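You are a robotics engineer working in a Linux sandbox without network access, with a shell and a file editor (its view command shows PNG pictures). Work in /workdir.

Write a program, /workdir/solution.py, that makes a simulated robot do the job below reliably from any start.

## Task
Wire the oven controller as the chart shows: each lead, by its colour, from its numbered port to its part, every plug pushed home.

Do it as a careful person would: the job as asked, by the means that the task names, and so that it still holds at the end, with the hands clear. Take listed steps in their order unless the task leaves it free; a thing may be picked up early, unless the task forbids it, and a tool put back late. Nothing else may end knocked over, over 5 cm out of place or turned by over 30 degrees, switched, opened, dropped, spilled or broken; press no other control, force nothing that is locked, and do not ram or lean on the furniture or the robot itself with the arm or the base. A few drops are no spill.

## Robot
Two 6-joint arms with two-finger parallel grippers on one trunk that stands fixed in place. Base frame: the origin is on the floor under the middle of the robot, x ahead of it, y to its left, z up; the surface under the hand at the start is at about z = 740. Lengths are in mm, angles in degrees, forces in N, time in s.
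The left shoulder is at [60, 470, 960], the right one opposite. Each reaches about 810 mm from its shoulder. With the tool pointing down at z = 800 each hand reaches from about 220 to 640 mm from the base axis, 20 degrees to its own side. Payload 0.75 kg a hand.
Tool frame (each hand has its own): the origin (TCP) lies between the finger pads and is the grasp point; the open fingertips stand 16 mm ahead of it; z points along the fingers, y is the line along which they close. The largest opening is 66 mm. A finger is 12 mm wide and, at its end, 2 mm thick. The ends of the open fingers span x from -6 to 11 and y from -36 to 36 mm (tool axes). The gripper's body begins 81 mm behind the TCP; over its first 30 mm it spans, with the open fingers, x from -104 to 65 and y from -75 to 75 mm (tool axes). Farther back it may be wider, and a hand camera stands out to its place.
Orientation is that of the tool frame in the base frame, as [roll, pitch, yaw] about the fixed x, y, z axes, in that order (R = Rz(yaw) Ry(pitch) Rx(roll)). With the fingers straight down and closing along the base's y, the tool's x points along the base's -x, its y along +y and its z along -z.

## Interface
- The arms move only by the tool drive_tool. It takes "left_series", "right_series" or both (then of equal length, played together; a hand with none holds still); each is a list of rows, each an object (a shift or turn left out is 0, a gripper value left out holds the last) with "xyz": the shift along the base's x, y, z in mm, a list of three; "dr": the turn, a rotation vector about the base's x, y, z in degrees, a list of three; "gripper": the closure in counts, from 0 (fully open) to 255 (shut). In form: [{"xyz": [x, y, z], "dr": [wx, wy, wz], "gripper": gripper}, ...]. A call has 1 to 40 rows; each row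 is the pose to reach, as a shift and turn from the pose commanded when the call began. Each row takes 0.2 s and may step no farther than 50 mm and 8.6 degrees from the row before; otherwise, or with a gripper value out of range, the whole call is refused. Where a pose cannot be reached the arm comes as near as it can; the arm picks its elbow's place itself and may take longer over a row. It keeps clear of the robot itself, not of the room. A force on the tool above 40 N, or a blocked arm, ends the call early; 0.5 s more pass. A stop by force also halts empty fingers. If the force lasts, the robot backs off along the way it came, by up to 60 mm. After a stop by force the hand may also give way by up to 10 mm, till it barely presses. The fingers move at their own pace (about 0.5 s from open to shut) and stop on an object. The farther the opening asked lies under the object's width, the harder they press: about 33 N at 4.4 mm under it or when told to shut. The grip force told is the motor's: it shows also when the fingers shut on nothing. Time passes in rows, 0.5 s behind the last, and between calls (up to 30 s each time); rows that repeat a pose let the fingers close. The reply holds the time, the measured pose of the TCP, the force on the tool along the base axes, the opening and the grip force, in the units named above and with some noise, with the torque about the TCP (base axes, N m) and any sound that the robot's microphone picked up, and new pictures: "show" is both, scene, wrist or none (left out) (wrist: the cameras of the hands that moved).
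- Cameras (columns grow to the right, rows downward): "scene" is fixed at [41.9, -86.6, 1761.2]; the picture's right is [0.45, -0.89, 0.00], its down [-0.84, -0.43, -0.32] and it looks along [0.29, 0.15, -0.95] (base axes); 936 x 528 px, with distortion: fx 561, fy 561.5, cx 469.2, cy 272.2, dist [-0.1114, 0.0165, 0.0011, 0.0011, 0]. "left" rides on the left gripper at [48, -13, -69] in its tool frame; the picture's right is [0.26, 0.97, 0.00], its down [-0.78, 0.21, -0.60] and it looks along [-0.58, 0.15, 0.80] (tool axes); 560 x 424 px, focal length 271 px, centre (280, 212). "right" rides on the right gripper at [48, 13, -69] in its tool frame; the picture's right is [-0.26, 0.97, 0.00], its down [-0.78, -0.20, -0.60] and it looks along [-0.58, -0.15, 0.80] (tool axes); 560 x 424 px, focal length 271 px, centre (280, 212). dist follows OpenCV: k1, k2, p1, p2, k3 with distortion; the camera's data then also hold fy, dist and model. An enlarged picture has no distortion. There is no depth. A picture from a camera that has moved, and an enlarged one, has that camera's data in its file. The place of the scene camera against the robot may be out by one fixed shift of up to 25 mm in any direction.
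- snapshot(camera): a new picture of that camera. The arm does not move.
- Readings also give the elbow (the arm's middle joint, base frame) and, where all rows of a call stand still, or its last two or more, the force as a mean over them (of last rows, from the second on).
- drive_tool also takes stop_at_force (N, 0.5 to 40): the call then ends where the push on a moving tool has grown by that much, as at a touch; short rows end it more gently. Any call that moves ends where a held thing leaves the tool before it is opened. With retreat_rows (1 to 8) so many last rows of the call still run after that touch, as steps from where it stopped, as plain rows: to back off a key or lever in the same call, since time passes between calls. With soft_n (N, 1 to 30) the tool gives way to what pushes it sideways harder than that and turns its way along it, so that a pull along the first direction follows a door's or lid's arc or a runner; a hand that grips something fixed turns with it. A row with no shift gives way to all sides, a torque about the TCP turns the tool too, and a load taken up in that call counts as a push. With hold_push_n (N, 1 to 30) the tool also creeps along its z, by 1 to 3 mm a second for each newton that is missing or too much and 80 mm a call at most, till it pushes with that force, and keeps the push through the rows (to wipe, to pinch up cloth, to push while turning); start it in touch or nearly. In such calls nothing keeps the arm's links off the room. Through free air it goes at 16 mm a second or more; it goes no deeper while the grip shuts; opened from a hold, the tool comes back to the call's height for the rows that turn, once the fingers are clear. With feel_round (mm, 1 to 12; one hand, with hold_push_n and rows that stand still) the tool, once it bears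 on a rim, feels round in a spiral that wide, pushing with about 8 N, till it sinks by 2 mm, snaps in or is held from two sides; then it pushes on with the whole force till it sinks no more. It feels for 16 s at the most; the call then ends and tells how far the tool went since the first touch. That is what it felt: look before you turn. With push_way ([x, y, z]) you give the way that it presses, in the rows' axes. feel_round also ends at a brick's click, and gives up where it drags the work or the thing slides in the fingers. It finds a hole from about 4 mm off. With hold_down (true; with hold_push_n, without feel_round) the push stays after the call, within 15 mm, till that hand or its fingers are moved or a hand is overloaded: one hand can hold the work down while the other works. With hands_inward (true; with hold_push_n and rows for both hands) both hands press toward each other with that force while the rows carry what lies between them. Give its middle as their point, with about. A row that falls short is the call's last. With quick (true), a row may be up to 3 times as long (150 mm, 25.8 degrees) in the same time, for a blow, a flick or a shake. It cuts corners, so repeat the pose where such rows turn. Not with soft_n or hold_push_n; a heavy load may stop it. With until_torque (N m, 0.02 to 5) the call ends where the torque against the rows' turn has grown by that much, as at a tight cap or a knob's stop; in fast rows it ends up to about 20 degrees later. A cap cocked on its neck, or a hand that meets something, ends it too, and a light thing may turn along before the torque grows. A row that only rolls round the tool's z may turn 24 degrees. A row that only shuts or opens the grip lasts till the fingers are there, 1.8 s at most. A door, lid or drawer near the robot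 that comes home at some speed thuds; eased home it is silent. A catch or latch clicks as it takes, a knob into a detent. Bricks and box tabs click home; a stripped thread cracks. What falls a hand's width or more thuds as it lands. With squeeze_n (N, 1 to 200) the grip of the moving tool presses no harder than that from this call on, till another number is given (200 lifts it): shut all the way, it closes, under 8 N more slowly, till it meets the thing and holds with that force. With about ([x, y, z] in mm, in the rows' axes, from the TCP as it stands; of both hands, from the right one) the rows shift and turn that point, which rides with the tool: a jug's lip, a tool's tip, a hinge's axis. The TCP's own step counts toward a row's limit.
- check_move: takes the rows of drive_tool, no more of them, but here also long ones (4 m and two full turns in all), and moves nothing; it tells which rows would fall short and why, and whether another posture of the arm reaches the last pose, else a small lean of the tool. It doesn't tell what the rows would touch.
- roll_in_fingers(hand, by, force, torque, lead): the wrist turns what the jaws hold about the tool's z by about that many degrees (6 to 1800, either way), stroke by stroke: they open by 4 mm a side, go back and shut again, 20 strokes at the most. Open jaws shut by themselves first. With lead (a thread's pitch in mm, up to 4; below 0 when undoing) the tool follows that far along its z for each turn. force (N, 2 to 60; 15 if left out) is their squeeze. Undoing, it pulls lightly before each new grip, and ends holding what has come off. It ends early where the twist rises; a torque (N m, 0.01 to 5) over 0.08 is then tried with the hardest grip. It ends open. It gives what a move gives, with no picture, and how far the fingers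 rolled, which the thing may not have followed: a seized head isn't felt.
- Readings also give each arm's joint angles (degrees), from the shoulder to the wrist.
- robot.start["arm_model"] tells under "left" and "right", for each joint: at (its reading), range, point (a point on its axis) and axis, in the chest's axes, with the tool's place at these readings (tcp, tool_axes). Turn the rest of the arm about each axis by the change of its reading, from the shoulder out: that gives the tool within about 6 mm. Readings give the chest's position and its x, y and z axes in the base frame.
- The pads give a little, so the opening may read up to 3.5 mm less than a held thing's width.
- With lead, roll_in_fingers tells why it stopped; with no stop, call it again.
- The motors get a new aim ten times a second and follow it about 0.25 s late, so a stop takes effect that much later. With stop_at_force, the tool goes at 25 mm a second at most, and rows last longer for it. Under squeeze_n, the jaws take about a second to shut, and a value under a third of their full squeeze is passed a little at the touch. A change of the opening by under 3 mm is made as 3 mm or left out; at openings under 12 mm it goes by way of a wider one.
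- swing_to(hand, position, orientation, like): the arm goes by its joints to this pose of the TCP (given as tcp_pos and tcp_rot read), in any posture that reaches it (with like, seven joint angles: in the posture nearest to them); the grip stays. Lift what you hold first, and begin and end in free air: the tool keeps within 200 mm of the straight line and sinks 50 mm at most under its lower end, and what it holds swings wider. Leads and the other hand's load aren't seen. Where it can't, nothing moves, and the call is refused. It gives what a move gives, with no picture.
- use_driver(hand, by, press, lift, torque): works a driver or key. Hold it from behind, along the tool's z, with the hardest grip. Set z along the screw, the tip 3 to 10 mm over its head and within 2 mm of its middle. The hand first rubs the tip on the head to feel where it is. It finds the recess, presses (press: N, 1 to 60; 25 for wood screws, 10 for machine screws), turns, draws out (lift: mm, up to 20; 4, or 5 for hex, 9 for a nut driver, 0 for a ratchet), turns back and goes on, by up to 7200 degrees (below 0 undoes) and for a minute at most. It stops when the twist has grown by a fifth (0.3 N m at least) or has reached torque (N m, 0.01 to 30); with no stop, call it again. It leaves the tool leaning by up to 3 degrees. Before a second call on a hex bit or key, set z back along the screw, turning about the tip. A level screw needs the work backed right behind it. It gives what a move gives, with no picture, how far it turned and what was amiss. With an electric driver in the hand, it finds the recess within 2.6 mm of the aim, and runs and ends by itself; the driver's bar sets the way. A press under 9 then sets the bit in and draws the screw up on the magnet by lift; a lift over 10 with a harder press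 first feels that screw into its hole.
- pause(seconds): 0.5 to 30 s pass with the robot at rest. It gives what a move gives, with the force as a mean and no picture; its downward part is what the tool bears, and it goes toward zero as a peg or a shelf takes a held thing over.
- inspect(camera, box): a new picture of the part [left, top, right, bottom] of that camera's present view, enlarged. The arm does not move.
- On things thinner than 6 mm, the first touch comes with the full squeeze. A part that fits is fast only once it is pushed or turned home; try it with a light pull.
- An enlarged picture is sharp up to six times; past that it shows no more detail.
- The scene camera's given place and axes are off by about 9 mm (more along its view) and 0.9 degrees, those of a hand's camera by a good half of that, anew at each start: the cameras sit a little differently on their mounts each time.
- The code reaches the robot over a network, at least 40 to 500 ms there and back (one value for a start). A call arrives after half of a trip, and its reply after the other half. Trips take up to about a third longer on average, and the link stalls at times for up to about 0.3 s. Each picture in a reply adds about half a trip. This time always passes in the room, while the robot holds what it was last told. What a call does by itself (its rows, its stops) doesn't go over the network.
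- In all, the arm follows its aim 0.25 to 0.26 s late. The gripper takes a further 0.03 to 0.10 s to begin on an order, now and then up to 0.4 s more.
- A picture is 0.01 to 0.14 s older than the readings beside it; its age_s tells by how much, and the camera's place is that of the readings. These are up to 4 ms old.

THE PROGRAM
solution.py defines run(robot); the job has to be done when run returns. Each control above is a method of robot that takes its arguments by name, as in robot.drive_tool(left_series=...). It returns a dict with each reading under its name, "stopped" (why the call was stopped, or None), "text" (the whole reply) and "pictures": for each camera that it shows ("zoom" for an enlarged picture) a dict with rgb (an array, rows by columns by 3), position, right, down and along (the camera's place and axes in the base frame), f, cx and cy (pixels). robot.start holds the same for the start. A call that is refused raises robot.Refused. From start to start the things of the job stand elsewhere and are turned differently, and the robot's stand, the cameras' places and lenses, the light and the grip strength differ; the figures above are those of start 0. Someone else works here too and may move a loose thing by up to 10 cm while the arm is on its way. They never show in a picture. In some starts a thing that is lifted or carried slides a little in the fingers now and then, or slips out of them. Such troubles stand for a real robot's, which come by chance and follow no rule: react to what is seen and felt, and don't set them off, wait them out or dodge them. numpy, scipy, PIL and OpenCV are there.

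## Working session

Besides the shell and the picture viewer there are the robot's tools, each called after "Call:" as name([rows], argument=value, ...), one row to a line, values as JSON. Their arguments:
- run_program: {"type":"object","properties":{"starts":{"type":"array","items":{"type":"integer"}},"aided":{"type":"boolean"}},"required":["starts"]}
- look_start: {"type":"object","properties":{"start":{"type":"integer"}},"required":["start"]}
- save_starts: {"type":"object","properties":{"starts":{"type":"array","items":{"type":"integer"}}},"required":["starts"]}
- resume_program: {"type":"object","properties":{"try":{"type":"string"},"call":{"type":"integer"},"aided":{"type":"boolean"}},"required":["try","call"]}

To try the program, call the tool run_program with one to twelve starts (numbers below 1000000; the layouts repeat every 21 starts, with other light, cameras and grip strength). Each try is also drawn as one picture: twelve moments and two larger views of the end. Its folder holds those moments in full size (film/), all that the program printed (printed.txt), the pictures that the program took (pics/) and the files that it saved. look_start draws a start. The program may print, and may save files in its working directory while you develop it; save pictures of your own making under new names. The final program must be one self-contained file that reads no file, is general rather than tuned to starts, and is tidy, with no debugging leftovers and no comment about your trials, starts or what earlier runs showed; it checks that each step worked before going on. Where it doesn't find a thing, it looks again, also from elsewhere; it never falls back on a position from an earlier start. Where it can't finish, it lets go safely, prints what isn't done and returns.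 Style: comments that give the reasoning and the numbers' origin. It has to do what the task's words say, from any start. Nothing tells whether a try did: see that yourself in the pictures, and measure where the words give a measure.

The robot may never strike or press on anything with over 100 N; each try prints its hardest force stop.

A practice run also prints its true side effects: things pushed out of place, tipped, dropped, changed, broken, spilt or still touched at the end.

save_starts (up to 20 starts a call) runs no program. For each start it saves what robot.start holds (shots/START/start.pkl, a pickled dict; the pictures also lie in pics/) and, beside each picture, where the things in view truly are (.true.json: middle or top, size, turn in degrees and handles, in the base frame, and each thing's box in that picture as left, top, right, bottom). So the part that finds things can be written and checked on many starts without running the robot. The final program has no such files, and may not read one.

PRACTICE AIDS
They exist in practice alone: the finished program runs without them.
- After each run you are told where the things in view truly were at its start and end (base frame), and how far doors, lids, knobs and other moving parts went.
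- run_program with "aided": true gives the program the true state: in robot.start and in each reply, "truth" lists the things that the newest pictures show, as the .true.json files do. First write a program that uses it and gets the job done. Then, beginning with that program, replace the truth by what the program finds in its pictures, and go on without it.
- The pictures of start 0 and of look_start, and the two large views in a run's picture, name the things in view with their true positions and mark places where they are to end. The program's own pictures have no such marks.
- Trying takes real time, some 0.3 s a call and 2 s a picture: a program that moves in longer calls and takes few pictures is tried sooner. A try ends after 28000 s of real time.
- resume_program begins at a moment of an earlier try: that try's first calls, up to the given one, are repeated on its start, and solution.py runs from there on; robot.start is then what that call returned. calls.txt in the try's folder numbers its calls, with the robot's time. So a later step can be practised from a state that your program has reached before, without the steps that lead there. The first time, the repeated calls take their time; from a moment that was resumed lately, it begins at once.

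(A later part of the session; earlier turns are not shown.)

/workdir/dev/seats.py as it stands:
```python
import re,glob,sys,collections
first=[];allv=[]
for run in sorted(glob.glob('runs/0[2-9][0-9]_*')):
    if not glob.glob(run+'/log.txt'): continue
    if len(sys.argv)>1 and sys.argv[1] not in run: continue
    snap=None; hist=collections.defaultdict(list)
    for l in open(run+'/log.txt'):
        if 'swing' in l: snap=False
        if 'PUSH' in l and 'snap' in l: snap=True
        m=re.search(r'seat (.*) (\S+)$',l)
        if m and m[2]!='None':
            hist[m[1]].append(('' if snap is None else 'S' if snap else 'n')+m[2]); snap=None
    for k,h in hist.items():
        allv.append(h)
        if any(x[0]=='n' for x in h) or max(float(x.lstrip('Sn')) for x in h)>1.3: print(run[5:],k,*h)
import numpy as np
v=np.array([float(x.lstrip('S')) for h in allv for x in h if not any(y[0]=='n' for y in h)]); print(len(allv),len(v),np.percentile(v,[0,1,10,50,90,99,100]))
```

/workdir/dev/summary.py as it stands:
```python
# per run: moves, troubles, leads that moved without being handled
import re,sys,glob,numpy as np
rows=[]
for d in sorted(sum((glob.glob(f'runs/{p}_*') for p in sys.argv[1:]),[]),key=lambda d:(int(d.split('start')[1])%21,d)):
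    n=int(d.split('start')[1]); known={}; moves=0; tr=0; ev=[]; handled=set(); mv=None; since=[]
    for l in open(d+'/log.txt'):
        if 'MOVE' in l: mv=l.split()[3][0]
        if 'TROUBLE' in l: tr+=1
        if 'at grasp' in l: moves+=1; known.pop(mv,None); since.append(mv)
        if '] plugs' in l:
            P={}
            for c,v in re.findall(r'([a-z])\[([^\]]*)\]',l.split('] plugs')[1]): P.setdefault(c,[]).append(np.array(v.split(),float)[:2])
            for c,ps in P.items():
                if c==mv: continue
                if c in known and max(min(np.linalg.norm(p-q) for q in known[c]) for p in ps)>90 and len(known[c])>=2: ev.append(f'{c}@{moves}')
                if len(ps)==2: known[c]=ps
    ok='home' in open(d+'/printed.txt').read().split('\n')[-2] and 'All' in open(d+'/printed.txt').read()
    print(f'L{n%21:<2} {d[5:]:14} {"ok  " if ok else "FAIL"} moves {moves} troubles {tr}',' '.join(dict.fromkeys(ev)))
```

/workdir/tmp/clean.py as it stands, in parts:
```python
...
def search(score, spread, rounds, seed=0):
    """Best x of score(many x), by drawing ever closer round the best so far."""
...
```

Call:
run_program(starts=[188,180,181,182,183,184,185,186,187,189,190,191])

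```text
start 188: the program ran to its end; ended at 1561 s after 1003 calls; force stops 0; side effects: none; picture: runs/048_start188/film.png
truly, at the start (base frame, mm): red lead middle [324.0, 338.0, 743.0]; red plug middle [448.0, 379.0, 747.0], turned -83.0 degrees; red plug middle [454.0, 328.0, 747.0], turned -83.0 degrees; white lead middle [309.0, 164.0, 744.0]; white plug middle [443.0, 172.0, 747.0], turned -95.0 degrees; white plug middle [432.0, 119.0, 747.0], turned -100.0 degrees; blue lead middle [284.0, 76.0, 743.0]; blue plug middle [414.0, 55.0, 747.0], turned -107.0 degrees; blue plug middle [395.0, 7.0, 747.0], turned -112.0 degrees; yellow lead middle [278.0, -60.0, 743.0]; yellow plug middle [411.0, -53.0, 747.0], turned -98.0 degrees; yellow plug middle [403.0, -105.0, 747.0], turned -98.0 degrees; green lead middle [268.0, -241.0, 743.0]; green plug middle [398.0, -259.0, 747.0], turned -109.0 degrees; green plug middle [380.0, -308.0, 747.0], turned -109.0 degrees; wiring chart middle [730.0, 180.0, 873.0], turned -89.0 degrees
truly, at the end (base frame, mm): red lead middle [383.0, -74.0, 757.0]; red plug middle [491.0, 70.0, 780.0], turned -90.0 degrees; red plug middle [491.0, -230.0, 780.0], turned -90.0 degrees; white lead middle [384.0, -167.0, 755.0]; white plug middle [491.0, -10.0, 780.0], turned -90.0 degrees; white plug middle [491.0, -325.0, 780.0], turned -90.0 degrees; blue lead middle [409.0, 1.0, 768.0]; blue plug middle [491.0, -125.0, 780.0], turned -90.0 degrees; yellow lead middle [367.0, 142.0, 757.0]; yellow plug middle [491.0, 255.0, 780.0], turned -90.0 degrees; yellow plug middle [491.0, 30.0, 780.0], turned -90.0 degrees; green lead middle [376.0, 241.0, 758.0]; green plug middle [491.0, 380.0, 780.0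], turned -90.0 degrees
All ten plugs are home.

start 180: the program ran to its end; ended at 1607 s after 1181 calls; force stops 1, the hardest at 40 N; side effects: none; picture: runs/048_start180/film.png
truly, at the start (base frame, mm): red lead middle [256.0, 330.0, 743.0]; red plug middle [380.0, 371.0, 747.0], turned -83.0 degrees; red plug middle [386.0, 319.0, 747.0], turned -83.0 degrees; white lead middle [291.0, 125.0, 743.0]; white plug middle [422.0, 139.0, 747.0], turned -95.0 degrees; white plug middle [418.0, 88.0, 747.0], turned -95.0 degrees; blue lead middle [288.0, -129.0, 745.0]; blue plug middle [393.0, -45.0, 747.0], turned -64.0 degrees; blue plug middle [412.0, -99.0, 747.0], turned -63.0 degrees; yellow lead middle [315.0, -217.0, 743.0]; yellow plug middle [449.0, -186.0, 747.0], turned -89.0 degrees; yellow plug middle [441.0, -239.0, 747.0], turned -85.0 degrees; green lead middle [315.0, -259.0, 745.0]; green plug middle [438.0, -303.0, 747.0], turned -122.0 degrees; green plug middle [409.0, -347.0, 747.0], turned -122.0 degrees
truly, at the end (base frame, mm): red lead middle [382.0, -128.0, 758.0]; red plug middle [491.0, 20.0, 780.0], turned -90.0 degrees; red plug middle [491.0, -280.0, 780.0], turned -90.0 degrees; white lead middle [384.0, -216.0, 756.0]; white plug middle [491.0, -60.0, 780.0], turned -90.0 degrees; white plug middle [491.0, -375.0, 780.0], turned -90.0 degrees; blue lead middle [378.0, -39.0, 756.0]; blue plug middle [491.0, 100.0, 780.0], turned -90.0 degrees; blue plug middle [491.0, -175.0, 780.0], turned -90.0 degrees; yellow lead middle [369.0, 84.0, 757.0]; yellow plug middle [491.0, -20.0, 780.0], turned 90.0 degrees; green lead middle [376.0, 192.0, 757.0]; green plug middle [491.0, 330.0, 780.0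], turned -90.0 degrees; green plug middle [491.0, 60.0, 780.0], turned -90.0 degrees
All ten plugs are home.

start 181: the program ran to its end; ended at 1441 s after 1066 calls; force stops 0; side effects: none; picture: runs/048_start181/film.png
truly, at the start (base frame, mm): red lead middle [324.0, 409.0, 743.0]; red plug middle [443.0, 463.0, 747.0], turned -77.0 degrees; red plug middle [454.0, 413.0, 747.0], turned -77.0 degrees; white lead middle [374.0, 229.0, 743.0]; white plug middle [507.0, 222.0, 747.0], turned -104.0 degrees; white plug middle [494.0, 172.0, 747.0], turned -104.0 degrees; blue lead middle [338.0, 28.0, 743.0]; blue plug middle [440.0, 109.0, 747.0], turned -63.0 degrees; blue plug middle [463.0, 63.0, 747.0], turned -63.0 degrees; yellow lead middle [341.0, -110.0, 743.0]; yellow plug middle [433.0, -14.0, 747.0], turned -55.0 degrees; yellow plug middle [463.0, -57.0, 747.0], turned -55.0 degrees; green lead middle [260.0, -152.0, 742.0]; green plug middle [381.0, -203.0, 747.0], turned -121.0 degrees; green plug middle [352.0, -245.0, 747.0], turned -126.0 degrees
truly, at the end (base frame, mm): red lead middle [431.0, -28.0, 758.0]; red plug middle [541.0, 120.0, 780.0], turned -90.0 degrees; red plug middle [541.0, -180.0, 780.0], turned -90.0 degrees; white lead middle [434.0, -114.0, 757.0]; white plug middle [541.0, 40.0, 780.0], turned -90.0 degrees; white plug middle [541.0, -275.0, 780.0], turned -90.0 degrees; blue lead middle [429.0, 62.0, 758.0]; blue plug middle [541.0, -75.0, 780.0], turned 90.0 degrees; blue plug middle [541.0, 200.0, 780.0], turned 90.0 degrees; yellow lead middle [417.0, 191.0, 757.0]; yellow plug middle [541.0, 305.0, 780.0], turned -90.0 degrees; yellow plug middle [541.0, 80.0, 780.0],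 turned -90.0 degrees; green lead middle [425.0, 293.0, 758.0]; green plug middle [541.0, 430.0, 780.0], turned -90.0 degrees; green plug middle [541.0, 160.0, 780.0], turned -90.0 degrees
All ten plugs are home.

start 182: the program ran to its end; ended at 1429 s after 1088 calls; force stops 1, the hardest at 40 N; side effects: none; picture: runs/048_start182/film.png
truly, at the start (base frame, mm): red lead middle [323.0, 191.0, 743.0]; red plug middle [420.0, 277.0, 747.0], turned -62.0 degrees; red plug middle [448.0, 230.0, 747.0], turned -65.0 degrees; white lead middle [356.0, 173.0, 744.0]; white plug middle [496.0, 175.0, 747.0], turned -104.0 degrees; white plug middle [469.0, 115.0, 747.0], turned -100.0 degrees; blue lead middle [298.0, 5.0, 743.0]; blue plug middle [427.0, 18.0, 747.0], turned -96.0 degrees; blue plug middle [422.0, -33.0, 747.0], turned -96.0 degrees; yellow lead middle [325.0, -199.0, 743.0]; yellow plug middle [440.0, -133.0, 747.0], turned -71.0 degrees; yellow plug middle [456.0, -181.0, 747.0], turned -71.0 degrees; green lead middle [361.0, -278.0, 744.0]; green plug middle [492.0, -280.0, 747.0], turned -102.0 degrees; green plug middle [481.0, -331.0, 747.0], turned -102.0 degrees
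truly, at the end (base frame, mm): red lead middle [432.0, -129.0, 758.0]; red plug middle [541.0, 20.0, 780.0], turned -90.0 degrees; red plug middle [541.0, -280.0, 780.0], turned -90.0 degrees; white lead middle [452.0, -214.0, 772.0]; white plug middle [541.0, -60.0, 780.0], turned 90.0 degrees; white plug middle [541.0, -375.0, 780.0], turned 90.0 degrees; blue lead middle [428.0, -36.0, 755.0]; blue plug middle [541.0, 100.0, 780.0], turned -90.0 degrees; blue plug middle [541.0, -175.0, 780.0], turned -90.0 degrees; yellow lead middle [418.0, 88.0, 755.0]; yellow plug middle [541.0, 205.0, 780.0], turned -90.0 degrees; yellow plug middle [541.0, -20.0, 780.0], turned -90.0 degrees; green lead middle [426.0, 194.0, 759.0]; green plug middle [541.0, 330.0, 780.0], turned -90.0 degrees; green plug middle [541.0, 60.0, 780.0], turned -90.0 degrees
All ten plugs are home.

start 183: the program ran to its end; ended at 1316 s after 1071 calls; force stops 0; side effects: none; picture: runs/048_start183/film.png
truly, at the start (base frame, mm): red lead middle [281.0, 380.0, 742.0]; red plug middle [412.0, 380.0, 747.0], turned -101.0 degrees; red plug middle [402.0, 330.0, 747.0], turned -101.0 degrees; white lead middle [326.0, 115.0, 743.0]; white plug middle [435.0, 191.0, 747.0], turned -67.0 degrees; white plug middle [454.0, 143.0, 747.0], turned -65.0 degrees; blue lead middle [359.0, 45.0, 744.0]; blue plug middle [484.0, 85.0, 747.0], turned -84.0 degrees; blue plug middle [489.0, 33.0, 747.0], turned -84.0 degrees; yellow lead middle [343.0, -79.0, 743.0]; yellow plug middle [461.0, -20.0, 747.0], turned -75.0 degrees; yellow plug middle [475.0, -70.0, 747.0], turned -75.0 degrees; green lead middle [326.0, -333.0, 743.0]; green plug middle [443.0, -274.0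, 747.0], turned -75.0 degrees; green plug middle [456.0, -324.0, 747.0], turned -75.0 degrees
truly, at the end (base frame, mm): red lead middle [432.0, -77.0, 757.0]; red plug middle [541.0, -230.0, 780.0], turned -90.0 degrees; white lead middle [466.0, -164.0, 766.0]; white plug middle [541.0, -325.0, 780.0], turned -90.0 degrees; blue lead middle [429.0, 11.0, 758.0]; yellow lead middle [417.0, 140.0, 756.0]; yellow plug middle [541.0, 255.0, 780.0], turned -90.0 degrees; green lead middle [425.0, 242.0, 758.0]; green plug middle [541.0, 380.0, 780.0], turned -90.0 degrees
All ten plugs are home.

start 184: the program ran to its end; ended at 1483 s after 1026 calls; force stops 0; side effects: none; picture: runs/048_start184/film.png
truly, at the start (base frame, mm): red lead middle [346.0, 442.0, 743.0]; red plug middle [470.0, 483.0, 747.0], turned -83.0 degrees; red plug middle [476.0, 432.0, 747.0], turned -83.0 degrees; white lead middle [321.0, 182.0, 744.0]; white plug middle [450.0, 218.0, 747.0], turned -82.0 degrees; white plug middle [451.0, 165.0, 747.0], turned -87.0 degrees; blue lead middle [325.0, 134.0, 744.0]; blue plug middle [454.0, 97.0, 747.0], turned -114.0 degrees; blue plug middle [425.0, 61.0, 747.0], turned -113.0 degrees; yellow lead middle [395.0, -104.0, 743.0]; yellow plug middle [488.0, -9.0, 747.0], turned -56.0 degrees; yellow plug middle [516.0, -52.0, 747.0], turned -55.0 degrees; green lead middle [362.0, -327.0, 743.0]; green plug middle [471.0, -256.0, 747.0], turned -69.0 degrees; green plug middle [490.0, -304.0, 747.0], turned -69.0 degrees
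truly, at the end (base frame, mm): red lead middle [432.0, -27.0, 759.0]; red plug middle [541.0, 120.0, 780.0], turned -90.0 degrees; red plug middle [541.0, -180.0, 780.0], turned -90.0 degrees; white lead middle [434.0, -115.0, 757.0]; white plug middle [541.0, 40.0, 780.0], turned -90.0 degrees; white plug middle [541.0, -275.0, 780.0], turned -90.0 degrees; blue lead middle [429.0, 62.0, 758.0]; blue plug middle [541.0, -75.0, 780.0], turned 90.0 degrees; blue plug middle [541.0, 200.0, 780.0], turned 90.0 degrees; yellow lead middle [418.0, 193.0, 756.0]; yellow plug middle [541.0, 305.0, 780.0], turned -90.0 degrees; yellow plug middle [541.0, 80.0, 780.0], turned -90.0 degrees; green lead middle [425.0, 294.0, 762.0]; green plug middle [541.0, 160.0, 780.0], turned 90.0 degrees; green plug middle [541.0, 430.0, 780.0], turned 90.0 degrees
All ten plugs are home.

start 185: the program ran to its end; ended at 1471 s after 1088 calls; force stops 2, the hardest at 40 N; side effects: none; picture: runs/048_start185/film.png
truly, at the start (base frame, mm): red lead middle [318.0, 220.0, 743.0]; red plug middle [427.0, 291.0, 747.0], turned -68.0 degrees; red plug middle [447.0, 243.0, 747.0], turned -68.0 degrees; white lead middle [283.0, 164.0, 744.0]; white plug middle [416.0, 154.0, 747.0], turned -104.0 degrees; white plug middle [401.0, 104.0, 747.0], turned -106.0 degrees; blue lead middle [310.0, -102.0, 743.0]; blue plug middle [400.0, -12.0, 747.0], turned -59.0 degrees; blue plug middle [434.0, -52.0, 747.0], turned -58.0 degrees; yellow lead middle [322.0, -120.0, 744.0]; yellow plug middle [460.0, -137.0, 747.0], turned -101.0 degrees; yellow plug middle [429.0, -191.0, 747.0], turned -115.0 degrees; green lead middle [314.0, -391.0, 743.0]; green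 plug middle [414.0, -306.0, 747.0], turned -61.0 degrees; green plug middle [439.0, -352.0, 747.0], turned -61.0 degrees
truly, at the end (base frame, mm): red lead middle [384.0, -128.0, 755.0]; white lead middle [386.0, -206.0, 761.0]; white plug middle [491.0, -375.0, 780.0], turned 90.0 degrees; white plug middle [491.0, -60.0, 780.0], turned 90.0 degrees; blue lead middle [403.0, -58.0, 768.0]; yellow lead middle [367.0, 94.0, 755.0]; green lead middle [376.0, 192.0, 759.0]; green plug middle [491.0, 330.0, 780.0], turned -90.0 degrees
All ten plugs are home.

start 186: the program ran to its end; ended at 1270 s after 1034 calls; force stops 1, the hardest at 40 N; side effects: none; picture: runs/048_start186/film.png
truly, at the start (base frame, mm): red lead middle [314.0, 343.0, 743.0]; red plug middle [427.0, 408.0, 747.0], turned -71.0 degrees; red plug middle [443.0, 359.0, 747.0], turned -71.0 degrees; white lead middle [359.0, 185.0, 743.0]; white plug middle [467.0, 262.0, 747.0], turned -66.0 degrees; white plug middle [488.0, 215.0, 747.0], turned -66.0 degrees; blue lead middle [350.0, 15.0, 744.0]; blue plug middle [425.0, 111.0, 747.0], turned -54.0 degrees; blue plug middle [486.0, 65.0, 747.0], turned -61.0 degrees; yellow lead middle [337.0, -17.0, 743.0]; yellow plug middle [464.0, -56.0, 747.0], turned -119.0 degrees; yellow plug middle [439.0, -102.0, 747.0], turned -118.0 degrees; green lead middle [298.0, -261.0, 743.0]; green plug middle [427.0, -279.0, 747.0], turned -109.0 degrees; green plug middle [410.0, -328.0, 747.0], turned -109.0 degrees
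truly, at the end (base frame, mm): red lead middle [432.0, -78.0, 757.0]; red plug middle [541.0, 70.0, 780.0], turned -90.0 degrees; red plug middle [541.0, -230.0, 780.0], turned -90.0 degrees; white lead middle [434.0, -165.0, 757.0]; white plug middle [541.0, -10.0, 780.0], turned -90.0 degrees; white plug middle [541.0, -325.0, 780.0], turned -90.0 degrees; blue lead middle [429.0, 12.0, 757.0]; blue plug middle [541.0, -125.0, 780.0], turned 90.0 degrees; blue plug middle [541.0, 150.0, 780.0], turned 90.0 degrees; yellow lead middle [420.0, 160.0, 758.0]; yellow plug middle [541.0, 30.0, 780.0], turned -90.0 degrees; green lead middle [425.0, 242.0, 760.0]; green plug middle [541.0, 380.0, 780.0], turned -90.0 degrees; green plug middle [541.0, 110.0, 780.0], turned -90.0 degrees
All ten plugs are home.

start 187: the program ran to its end; ended at 1637 s after 1077 calls; force stops 1, the hardest at 48 N; side effects: none; picture: runs/048_start187/film.png
truly, at the start (base frame, mm): red lead middle [259.0, 356.0, 741.0]; red plug middle [387.0, 380.0, 747.0], turned -91.0 degrees; red plug middle [386.0, 330.0, 747.0], turned -91.0 degrees; white lead middle [333.0, 173.0, 744.0]; white plug middle [460.0, 210.0, 747.0], turned -86.0 degrees; white plug middle [465.0, 158.0, 747.0], turned -85.0 degrees; blue lead middle [372.0, 76.0, 743.0]; blue plug middle [501.0, 96.0, 747.0], turned -94.0 degrees; blue plug middle [499.0, 44.0, 747.0], turned -92.0 degrees; yellow lead middle [301.0, -115.0, 744.0]; yellow plug middle [396.0, -24.0, 747.0], turned -55.0 degrees; yellow plug middle [426.0, -66.0, 747.0], turned -55.0 degrees; green lead middle [305.0, -199.0, 744.0]; green plug middle [435.0, -206.0, 747.0], turned -105.0 degrees; green plug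 middle [423.0, -257.0, 747.0], turned -104.0 degrees
truly, at the end (base frame, mm): red lead middle [431.0, -26.0, 761.0]; red plug middle [541.0, 120.0, 780.0], turned -90.0 degrees; red plug middle [541.0, -180.0, 780.0], turned -91.0 degrees; white lead middle [434.0, -115.0, 757.0]; white plug middle [541.0, 40.0, 780.0], turned -90.0 degrees; white plug middle [541.0, -275.0, 780.0], turned -90.0 degrees; blue lead middle [429.0, 62.0, 757.0]; blue plug middle [541.0, -75.0, 780.0], turned 90.0 degrees; blue plug middle [541.0, 200.0, 780.0], turned 90.0 degrees; yellow lead middle [419.0, 192.0, 758.0]; yellow plug middle [541.0, 80.0, 780.0], turned 90.0 degrees; yellow plug middle [541.0, 305.0, 780.0], turned 90.0 degrees; green lead middle [425.0, 293.0, 759.0]; green plug middle [541.0, 430.0, 780.0], turned -90.0 degrees; green plug middle [541.0, 160.0, 780.0], turned -90.0 degrees
All ten plugs are home.

start 189: the program ran to its end; ended at 1332 s after 1019 calls; force stops 0; side effects: none; picture: runs/048_start189/film.png
truly, at the start (base frame, mm): red lead middle [321.0, 249.0, 744.0]; red plug middle [454.0, 271.0, 747.0], turned -90.0 degrees; red plug middle [443.0, 219.0, 747.0], turned -91.0 degrees; white lead middle [277.0, 137.0, 744.0]; white plug middle [406.0, 162.0, 747.0], turned -88.0 degrees; white plug middle [407.0, 108.0, 747.0], turned -93.0 degrees; blue lead middle [330.0, -5.0, 743.0]; blue plug middle [455.0, -54.0, 747.0], turned -118.0 degrees; blue plug middle [423.0, -89.0, 747.0], turned -123.0 degrees; yellow lead middle [301.0, -227.0, 743.0]; yellow plug middle [413.0, -156.0, 747.0], turned -69.0 degrees; yellow plug middle [432.0, -204.0, 747.0], turned -69.0 degrees; green lead middle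 [283.0, -357.0, 743.0]; green plug middle [382.0, -271.0, 747.0], turned -60.0 degrees; green plug middle [407.0, -316.0, 747.0], turned -60.0 degrees
truly, at the end (base frame, mm): red lead middle [382.0, -128.0, 759.0]; red plug middle [491.0, 20.0, 780.0], turned -90.0 degrees; red plug middle [491.0, -280.0, 780.0], turned -90.0 degrees; white lead middle [384.0, -215.0, 757.0]; white plug middle [491.0, -60.0, 780.0], turned -90.0 degrees; white plug middle [491.0, -375.0, 780.0], turned -90.0 degrees; blue lead middle [379.0, -36.0, 757.0]; blue plug middle [491.0, -175.0, 780.0], turned 90.0 degrees; blue plug middle [491.0, 100.0, 780.0], turned 90.0 degrees; yellow lead middle [368.0, 94.0, 755.0]; yellow plug middle [491.0, -20.0, 780.0], turned -90.0 degrees; green lead middle [375.0, 192.0, 759.0]; green plug middle [491.0, 330.0, 780.0], turned -90.0 degrees; green plug middle [491.0, 60.0, 780.0], turned -90.0 degrees
All ten plugs are home.

start 190: the program ran to its end; ended at 1505 s after 1031 calls; force stops 0; side effects: none; picture: runs/048_start190/film.png
truly, at the start (base frame, mm): red lead middle [347.0, 305.0, 743.0]; red plug middle [445.0, 387.0, 747.0], turned -60.0 degrees; red plug middle [473.0, 345.0, 747.0], turned -67.0 degrees; white lead middle [313.0, 191.0, 744.0]; white plug middle [437.0, 203.0, 747.0], turned -99.0 degrees; white plug middle [448.0, 149.0, 747.0], turned -96.0 degrees; blue lead middle [334.0, 25.0, 743.0]; blue plug middle [462.0, 54.0, 747.0], turned -88.0 degrees; blue plug middle [463.0, 3.0, 747.0], turned -88.0 degrees; yellow lead middle [320.0, -138.0, 744.0]; yellow plug middle [430.0, -63.0, 747.0], turned -67.0 degrees; yellow plug middle [450.0, -110.0, 747.0], turned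 -67.0 degrees; green lead middle [339.0, -228.0, 744.0]; green plug middle [470.0, -238.0, 747.0], turned -107.0 degrees; green plug middle [455.0, -288.0, 747.0], turned -107.0 degrees
truly, at the end (base frame, mm): red lead middle [432.0, -30.0, 757.0]; red plug middle [541.0, 120.0, 780.0], turned -90.0 degrees; red plug middle [541.0, -180.0, 780.0], turned -90.0 degrees; white lead middle [454.0, -115.0, 771.0]; white plug middle [541.0, -275.0, 780.0], turned -90.0 degrees; white plug middle [541.0, 40.0, 780.0], turned -90.0 degrees; blue lead middle [428.0, 60.0, 755.0]; blue plug middle [541.0, 200.0, 780.0], turned -90.0 degrees; blue plug middle [541.0, -75.0, 780.0], turned -90.0 degrees; yellow lead middle [418.0, 191.0, 757.0]; yellow plug middle [541.0, 305.0, 780.0], turned -90.0 degrees; yellow plug middle [541.0, 80.0, 780.0], turned -90.0 degrees; green lead middle [425.0, 292.0, 758.0]; green plug middle [541.0, 430.0, 780.0], turned -90.0 degrees; green plug middle [541.0, 160.0, 780.0], turned -90.0 degrees
All ten plugs are home.

start 191: the program ran to its end; ended at 1433 s after 1065 calls; force stops 0; side effects: none; picture: runs/048_start191/film.png
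truly, at the start (base frame, mm): red lead middle [336.0, 285.0, 743.0]; red plug middle [442.0, 362.0, 747.0], turned -66.0 degrees; red plug middle [463.0, 315.0, 747.0], turned -66.0 degrees; white lead middle [301.0, 149.0, 743.0]; white plug middle [433.0, 143.0, 747.0], turned -104.0 degrees; white plug middle [421.0, 92.0, 747.0], turned -104.0 degrees; blue lead middle [323.0, -70.0, 743.0]; blue plug middle [444.0, -26.0, 747.0], turned -79.0 degrees; blue plug middle [455.0, -76.0, 747.0], turned -84.0 degrees; yellow lead middle [363.0, -197.0, 744.0]; yellow plug middle [495.0, -194.0, 747.0], turned -99.0 degrees; yellow plug middle [487.0, -245.0, 747.0], turned -101.0 degrees; green lead middle [326.0, -288.0, 744.0]; green plug middle [447.0, -333.0, 747.0], turned -120.0 degrees; green plug middle [422.0, -378.0, 747.0], turned -120.0 degrees
truly, at the end (base frame, mm): red lead middle [432.0, -128.0, 758.0]; red plug middle [541.0, 20.0, 780.0], turned -90.0 degrees; red plug middle [541.0, -280.0, 780.0], turned -90.0 degrees; white lead middle [434.0, -216.0, 757.0]; white plug middle [541.0, -60.0, 780.0], turned -90.0 degrees; white plug middle [541.0, -375.0, 780.0], turned -90.0 degrees; blue lead middle [429.0, -36.0, 758.0]; blue plug middle [541.0, -175.0, 780.0], turned 90.0 degrees; blue plug middle [541.0, 100.0, 780.0], turned 90.0 degrees; yellow lead middle [418.0, 89.0, 756.0]; yellow plug middle [541.0, 205.0, 780.0], turned -90.0 degrees; yellow plug middle [541.0, -20.0, 780.0], turned -90.0 degrees; green lead middle [425.0, 191.0, 758.0]; green plug middle [541.0, 330.0, 780.0], turned -90.0 degrees; green plug middle [541.0, 60.0, 780.0], turned -90.0 degrees
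All ten plugs are home.
```

```bash
cd /workdir && python3 dev/summary.py 048 | cut -c1-200; python3 dev/wig.py 048; python3 dev/seats.py 048_; grep -H "stopped" runs/048_*/log.txt | cut -c1-230; ls runs/048_start185 runs/048_start185/film; ls runs/048_start185/pics | tail
```

```text
L0  048_start189   ok   moves 28 troubles 0 
L1  048_start190   ok   moves 28 troubles 0 
L2  048_start191   ok   moves 30 troubles 0 
L12 048_start180   ok   moves 32 troubles 0 b@1 b@4 b@12
L13 048_start181   ok   moves 27 troubles 0 
L14 048_start182   ok   moves 28 troubles 0 
L15 048_start183   ok   moves 29 troubles 0 
L16 048_start184   ok   moves 28 troubles 0 
L17 048_start185   ok   moves 31 troubles 0 
L18 048_start186   ok   moves 27 troubles 0 
L19 048_start187   ok   moves 27 troubles 0 y@1
L20 048_start188   ok   moves 27 troubles 0 
None port 60 miss 2 wiggles [1, 1, 1, 1, 1, 1, 1, 1, 1, 1, 1, 1, 1, 1, 1, 1, 1, 1, 1, 1, 1, 2, 2, 2, 3, 3, 17] read90 33.0
None part 60 miss 0 wiggles [1, 1, 1, 1, 1, 1, 1, 1, 1, 1, 1, 1, 1, 1, 1, 1, 1] read90 29.0
None press 2 miss 0 wiggles [1] read90 27.0
MISS 048_start182 986 port 3 left (0, 0.42) None F21 d24.6 w3 a0,9 limit at 40
MISS 048_start185 703 port 4 right (0.25, 0.2) None F24 d25.2 w17 a7,7 limit at 40
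advance by (inward, up)/7N: {(0, 0): (4, 0.1), (0, 1): (48, 3.5), (0, 2): (6, 2.6)}
048_start182 port 3 n6.12 S0.22 0.03
048_start185 port 4 n5.38 S0.49 0.15
120 236 [-1.13  -0.902 -0.505 -0.14   0.18   0.595  0.72 ]
runs/048_start180/log.txt:[469 648s] send right 2 [-15.25 -42.17  52.21] q [ 51.  48.  73. -25.  34.  76.] lag [-3.47 -1.44 -2.05 -1.54 -1.21 -0.62] F [-0.5  1.6  4. ] 12.5 stopped in row 2 (right hand): the force on the tool pass
runs/048_start182/log.txt:[1007 1320s] send left 2 [-24.89   0.82  50.91] q [ 52.  55.  62. -40.  40.  81.] lag [-3.42 -1.9  -1.76 -3.34 -0.66  0.35] F [-5.1  7.3  0.7] 12.5 stopped in row 2 (left hand): the force on the tool pass
runs/048_start185/log.txt:[736 991s] send right 2 [-23.34 -42.8   51.54] q [ 52.  46.  77. -29.  29.  78.] lag [-3.14 -1.91 -1.96 -1.48 -1.1  -0.56] F [-4.6 -6.1  2.1] 12.7 stopped in row 2 (right hand): the force on the tool pass
runs/048_start185/log.txt:[867 1173s] send right 2 [-18.64 -80.37  52.74] q [ 52.  46.  78. -38.  40.  79.] lag [-4.09 -1.05 -1.72 -1.85 -1.23 -0.56] F [-1.7 -1.7  3.4] 12.7 stopped in row 2 (right hand): the force on the tool pas
runs/048_start186/log.txt:[830 1017s] send left 2 [-19.32 -38.63  52.43] q [ 50.  53.  66. -38.  37.  85.] lag [-3.24 -1.42 -2.83 -2.15 -0.12 -1.02] F [ 1.8 -2.9  2.1] 12.6 stopped in row 2 (left hand): the force on the tool passe
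runs/048_start187/log.txt:[415 647s] send left 2 [-9.46 83.48 54.41] q [ 31.  37.  94. -13.  22.  38.] lag [-2.66 -1.64 -1.95  0.36 -2.09 -2.63] F [-6.6  3.5  5.1] 12.5 stopped in row 2 (left hand): the force on the tool passed it
runs/048_start185:
calls.txt
cords.pkl
film
film.png
log.txt
pics
printed.txt
solution.py
tape00.pkl
tape01.pkl
tape02.pkl
tape03.pkl
tape04.pkl
tape05.pkl
views.pkl

runs/048_start185/film:
00_0s.png
01_48s.png
02_95s.png
03_152s.png
04_236s.png
05_367s.png
06_505s.png
07_660s.png
08_816s.png
09_1009s.png
10_1241s.png
11_1471s.png
979_right.json
979_right.png
991_right.json
991_right.png
993_right.json
993_right.png
995_right.json
995_right.png
997_right.json
997_right.png
```

View /workdir/runs/048_start185/film.png

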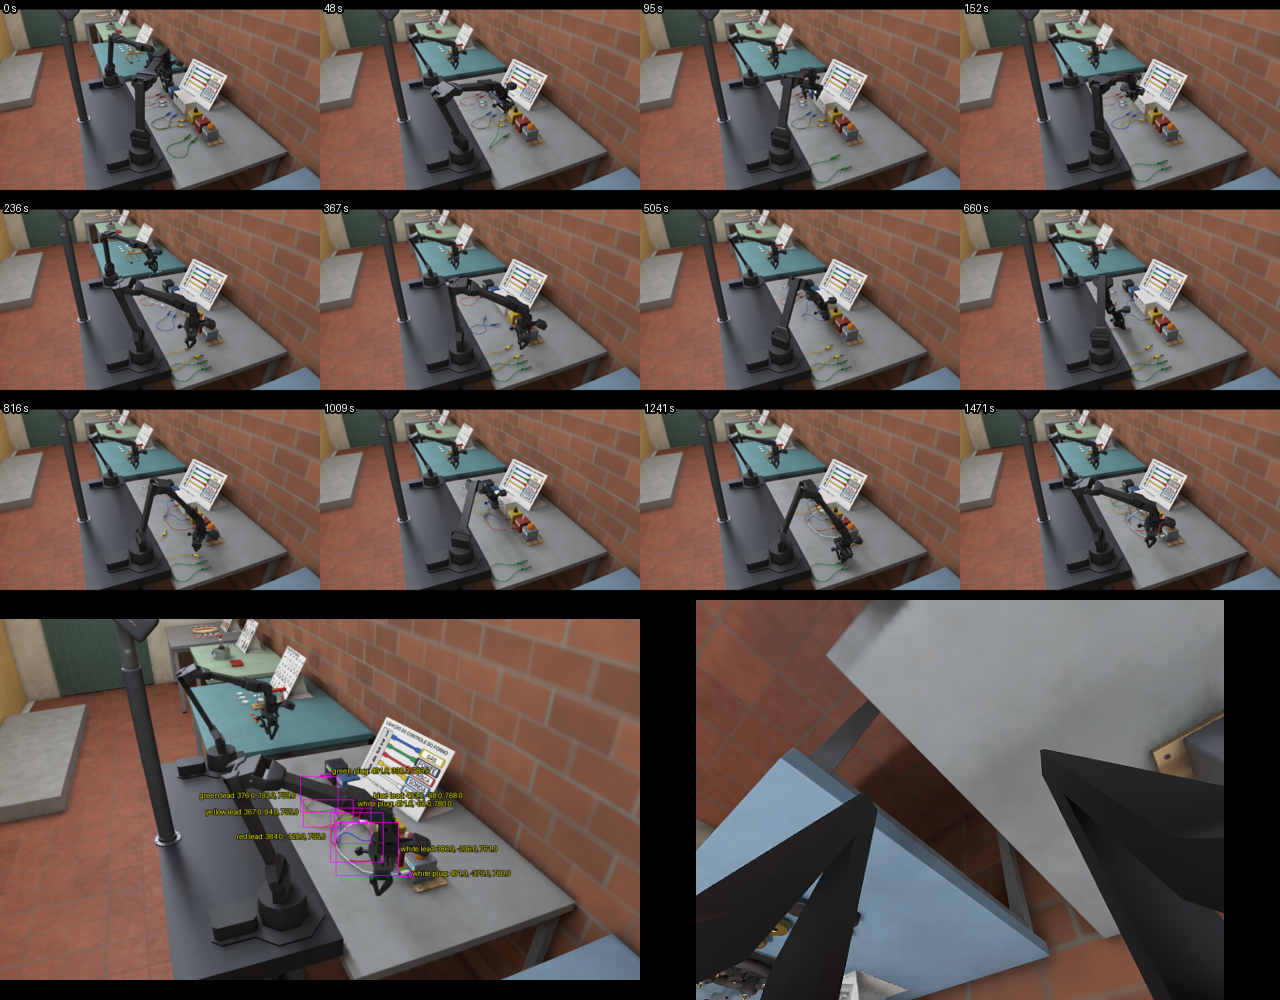

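```bash
cd /workdir && cat > dev/lastpics.py <<'EOF'
# montage of the last n hand pictures of the given runs -> tmp/m.png
import sys,glob,os,re,cv2,numpy as np
n=int(sys.argv[1]); rows=[]
for run in sys.argv[2:]:
    fs=[f for f in glob.glob(f'runs/{run}/pics/*.png') if re.search(r'_(left|right)\.png',f)]
    fs.sort(key=lambda f:int(os.path.basename(f).split('_')[0]))
    ims=[]
    for f in fs[-n:]:
        im=cv2.imread(f)[:330]
        cv2.putText(im,run[4:]+' '+os.path.basename(f)[:-4],(4,16),0,0.5,(0,255,255),1)
        ims.append(im)
    while len(ims)%3: ims.append(np.zeros_like(ims[0]))
    rows+=[np.hstack(ims[k:k+3]) for k in range(0,len(ims),3)]
cv2.imwrite('tmp/m.png',np.vstack(rows))
EOF
python3 dev/lastpics.py 6 048_start185 048_start183; ls runs/048_start185/pics | sort -n | tail -12; grep -n -A8 -B22 "stopped" runs/048_start187/log.txt | grep -v miss | cut -c1-330
```

```text
1142_right.json
1142_right.png
1144_right.json
1144_right.png
1146_right.json
1146_right.png
1149_left.json
1149_left.png
1151_left.json
1151_left.png
1153_left.json
1153_left.png
993-[407 636s] PUSH 7.49 [17.79  0.    0.  ] 0.0 None [-3.  -8.  -1.1] 0
994-[408 638s] send left 2 [-26.59  80.88  53.53] q [ 34.  37.  91. -19.  33.  43.] lag [-1.45 -2.06 -1.07 -1.16 -0.72 -0.11] F [-7.  -7.1  0.8] 12.5 
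996-[408 638s] PUSH 10.39 [17.96  0.    0.  ] 0.0 None [-7.  -7.1  0.8] 0
997-[409 639s] send left 2 [-25.38  81.09  54.24] q [ 34.  37.  91. -19.  33.  43.] lag [-1.72 -2.17 -1.15 -1.28 -0.92  0.09] F [-10.8  -3.9  -4.2] 12.5 
999-[409 639s] PUSH 13.79 [19.22  0.    0.  ] 0.0 None [-10.8  -3.9  -4.2] 0
1000-[410 640s] send left 2 [-24.07  81.15  53.91] q [ 34.  37.  92. -19.  32.  43.] lag [-1.99 -2.27 -1.35 -0.97 -0.86 -0.31] F [-8.2 -9.9  0. ] 12.5 
1002-[410 640s] PUSH 15.88 [20.65  0.    0.  ] 0.0 None [-8.2 -9.9  0. ] 0
1003-[411 642s] send left 2 [-23.83  80.99  53.76] q [ 34.  37.  92. -19.  31.  43.] lag [-2.34 -2.36 -1.34 -0.91 -1.47 -0.61] F [-10.5  -7.6  -0.1] 12.5 
1005-[411 642s] PUSH 17.76 [20.91  0.    0.  ] 0.0 None [-10.5  -7.6  -0.1] 0
1006-[412 643s] send left 2 [-20.05  81.61  54.97] q [ 33.  37.  92. -18.  30.  42.] lag [-2.1  -3.55 -1.91 -1.83 -0.97  0.2 ] F [-14.3  -6.7 -11.2] 12.5 
1008-[412 643s] PUSH 20.0 [24.84  0.    8.59] 0.0 None [-14.3  -6.7 -11.2] 1
1009-[413 644s] send left 2 [-16.09  81.72  54.87] q [ 32.  37.  92. -16.  28.  40.] lag [-2.08 -3.69 -1.46 -1.61 -1.53  0.28] F [-11.7  -8.6 -10.4] 12.5 
1011-[413 644s] PUSH 18.89 [28.96  0.    8.59] 0.0 None [-11.7  -8.6 -10.4] 1
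1012-[414 645s] send left 2 [-12.06  82.18  54.41] q [ 32.  37.  93. -15.  25.  39.] lag [-2.08 -1.6  -1.6  -0.31 -1.14 -0.79] F [-20.9  -0.3   4.3] 12.8  heard: snap
1014-[414 645s] PUSH 17.54 [33.31  0.    8.59] 0.0 snap [-20.9  -0.3   4.3] 1
1015:[415 647s] send left 2 [-9.46 83.48 54.41] q [ 31.  37.  94. -13.  22.  38.] lag [-2.66 -1.64 -1.95  0.36 -2.09 -2.63] F [-6.6  3.5  5.1] 12.5 stopped in row 2 (left hand): the force on the tool passed its limit at 48 N (the readings are from after the stop); the commanded pose is now the measured one
1017-[416 648s] send left 1 [-9.65 82.89 54.42] q [ 31.  37.  94. -12.  23.  37.] lag [-0.35 -1.04 -0.38  0.03  0.04  0.19] F [-1.7  0.   0.7] 22.7 
1018-[417 649s] send left 3 [-19.24  88.24  91.72] q [ 31.  31.  96. -10.  27.  35.] lag [-0.1  -2.5  -0.7  -0.13 -0.01  0.23] F [-0.5  0.6 -8. ] 22.7 
1020-[418 652s] send left 11 [-73.2   90.42 101.71] q [32. 35. 80. -1. 66. -6.] lag [-0.17 -0.39  0.06 -0.41  0.    0.35] F [ 3.3 -1.7  5. ] 65.9 
1022-[419 652s] picture left 271
1023-[419 652s] locate left [ 0.1   0.03 -0.02 -0.26 -0.14  0.03] 171 0.89 True 1
```

View /workdir/tmp/m.png

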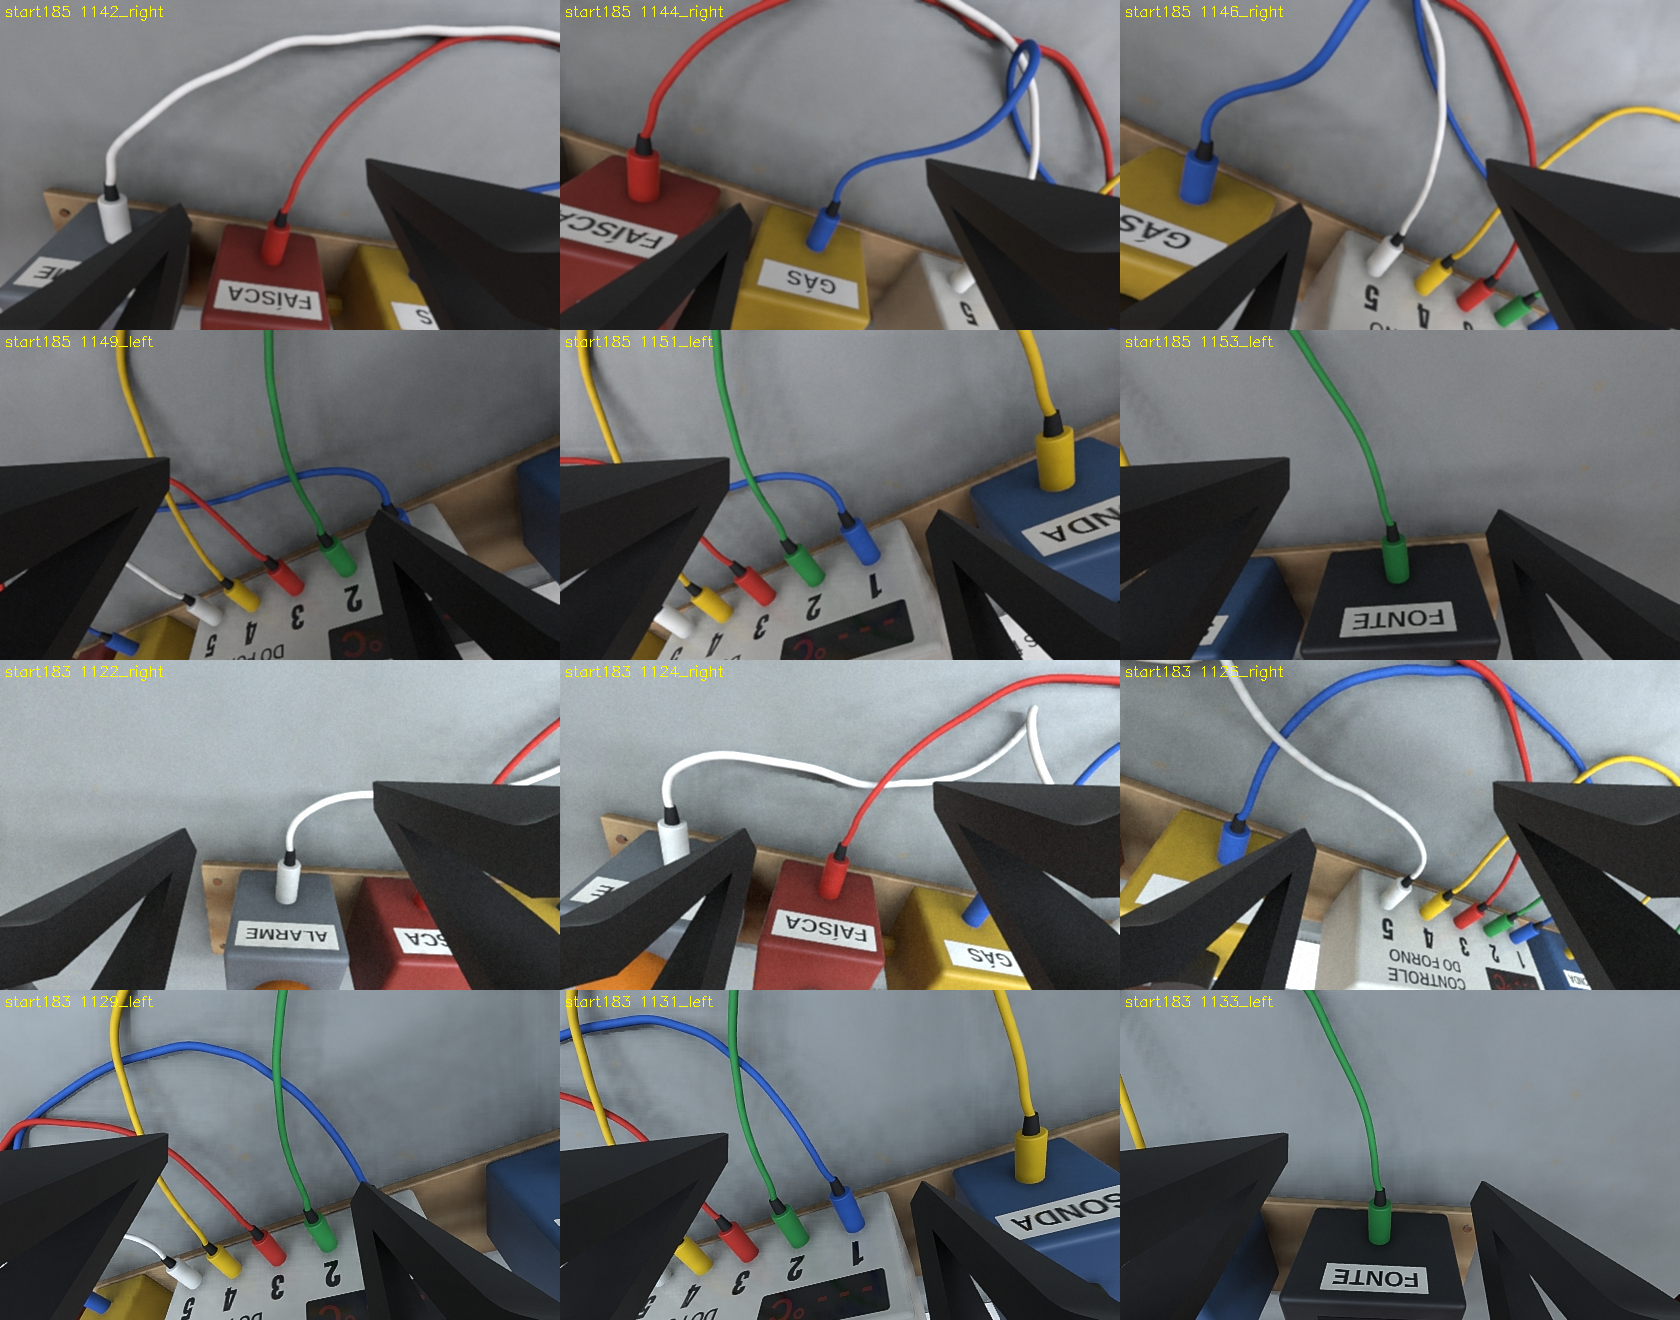

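```bash
cd /workdir && rm -rf tmp/src_048 && cp -r src tmp/src_048 && python3 dev/final.py && grep -n "log(\|dump(\|record(\|pickle\|open(" solution.py
```

```text
undefined set()
unused set()
2072 lines
106:    r, g, b = np.moveaxis(np.log(np.asarray(rgb, np.float32) + 12), -1, 0)
740:    weakest = np.log(cv2.GaussianBlur(view.rgb, (0, 0), 1).min(2) + 12)
771:    brightness = np.log(view.rgb.mean(2) + 20)
```

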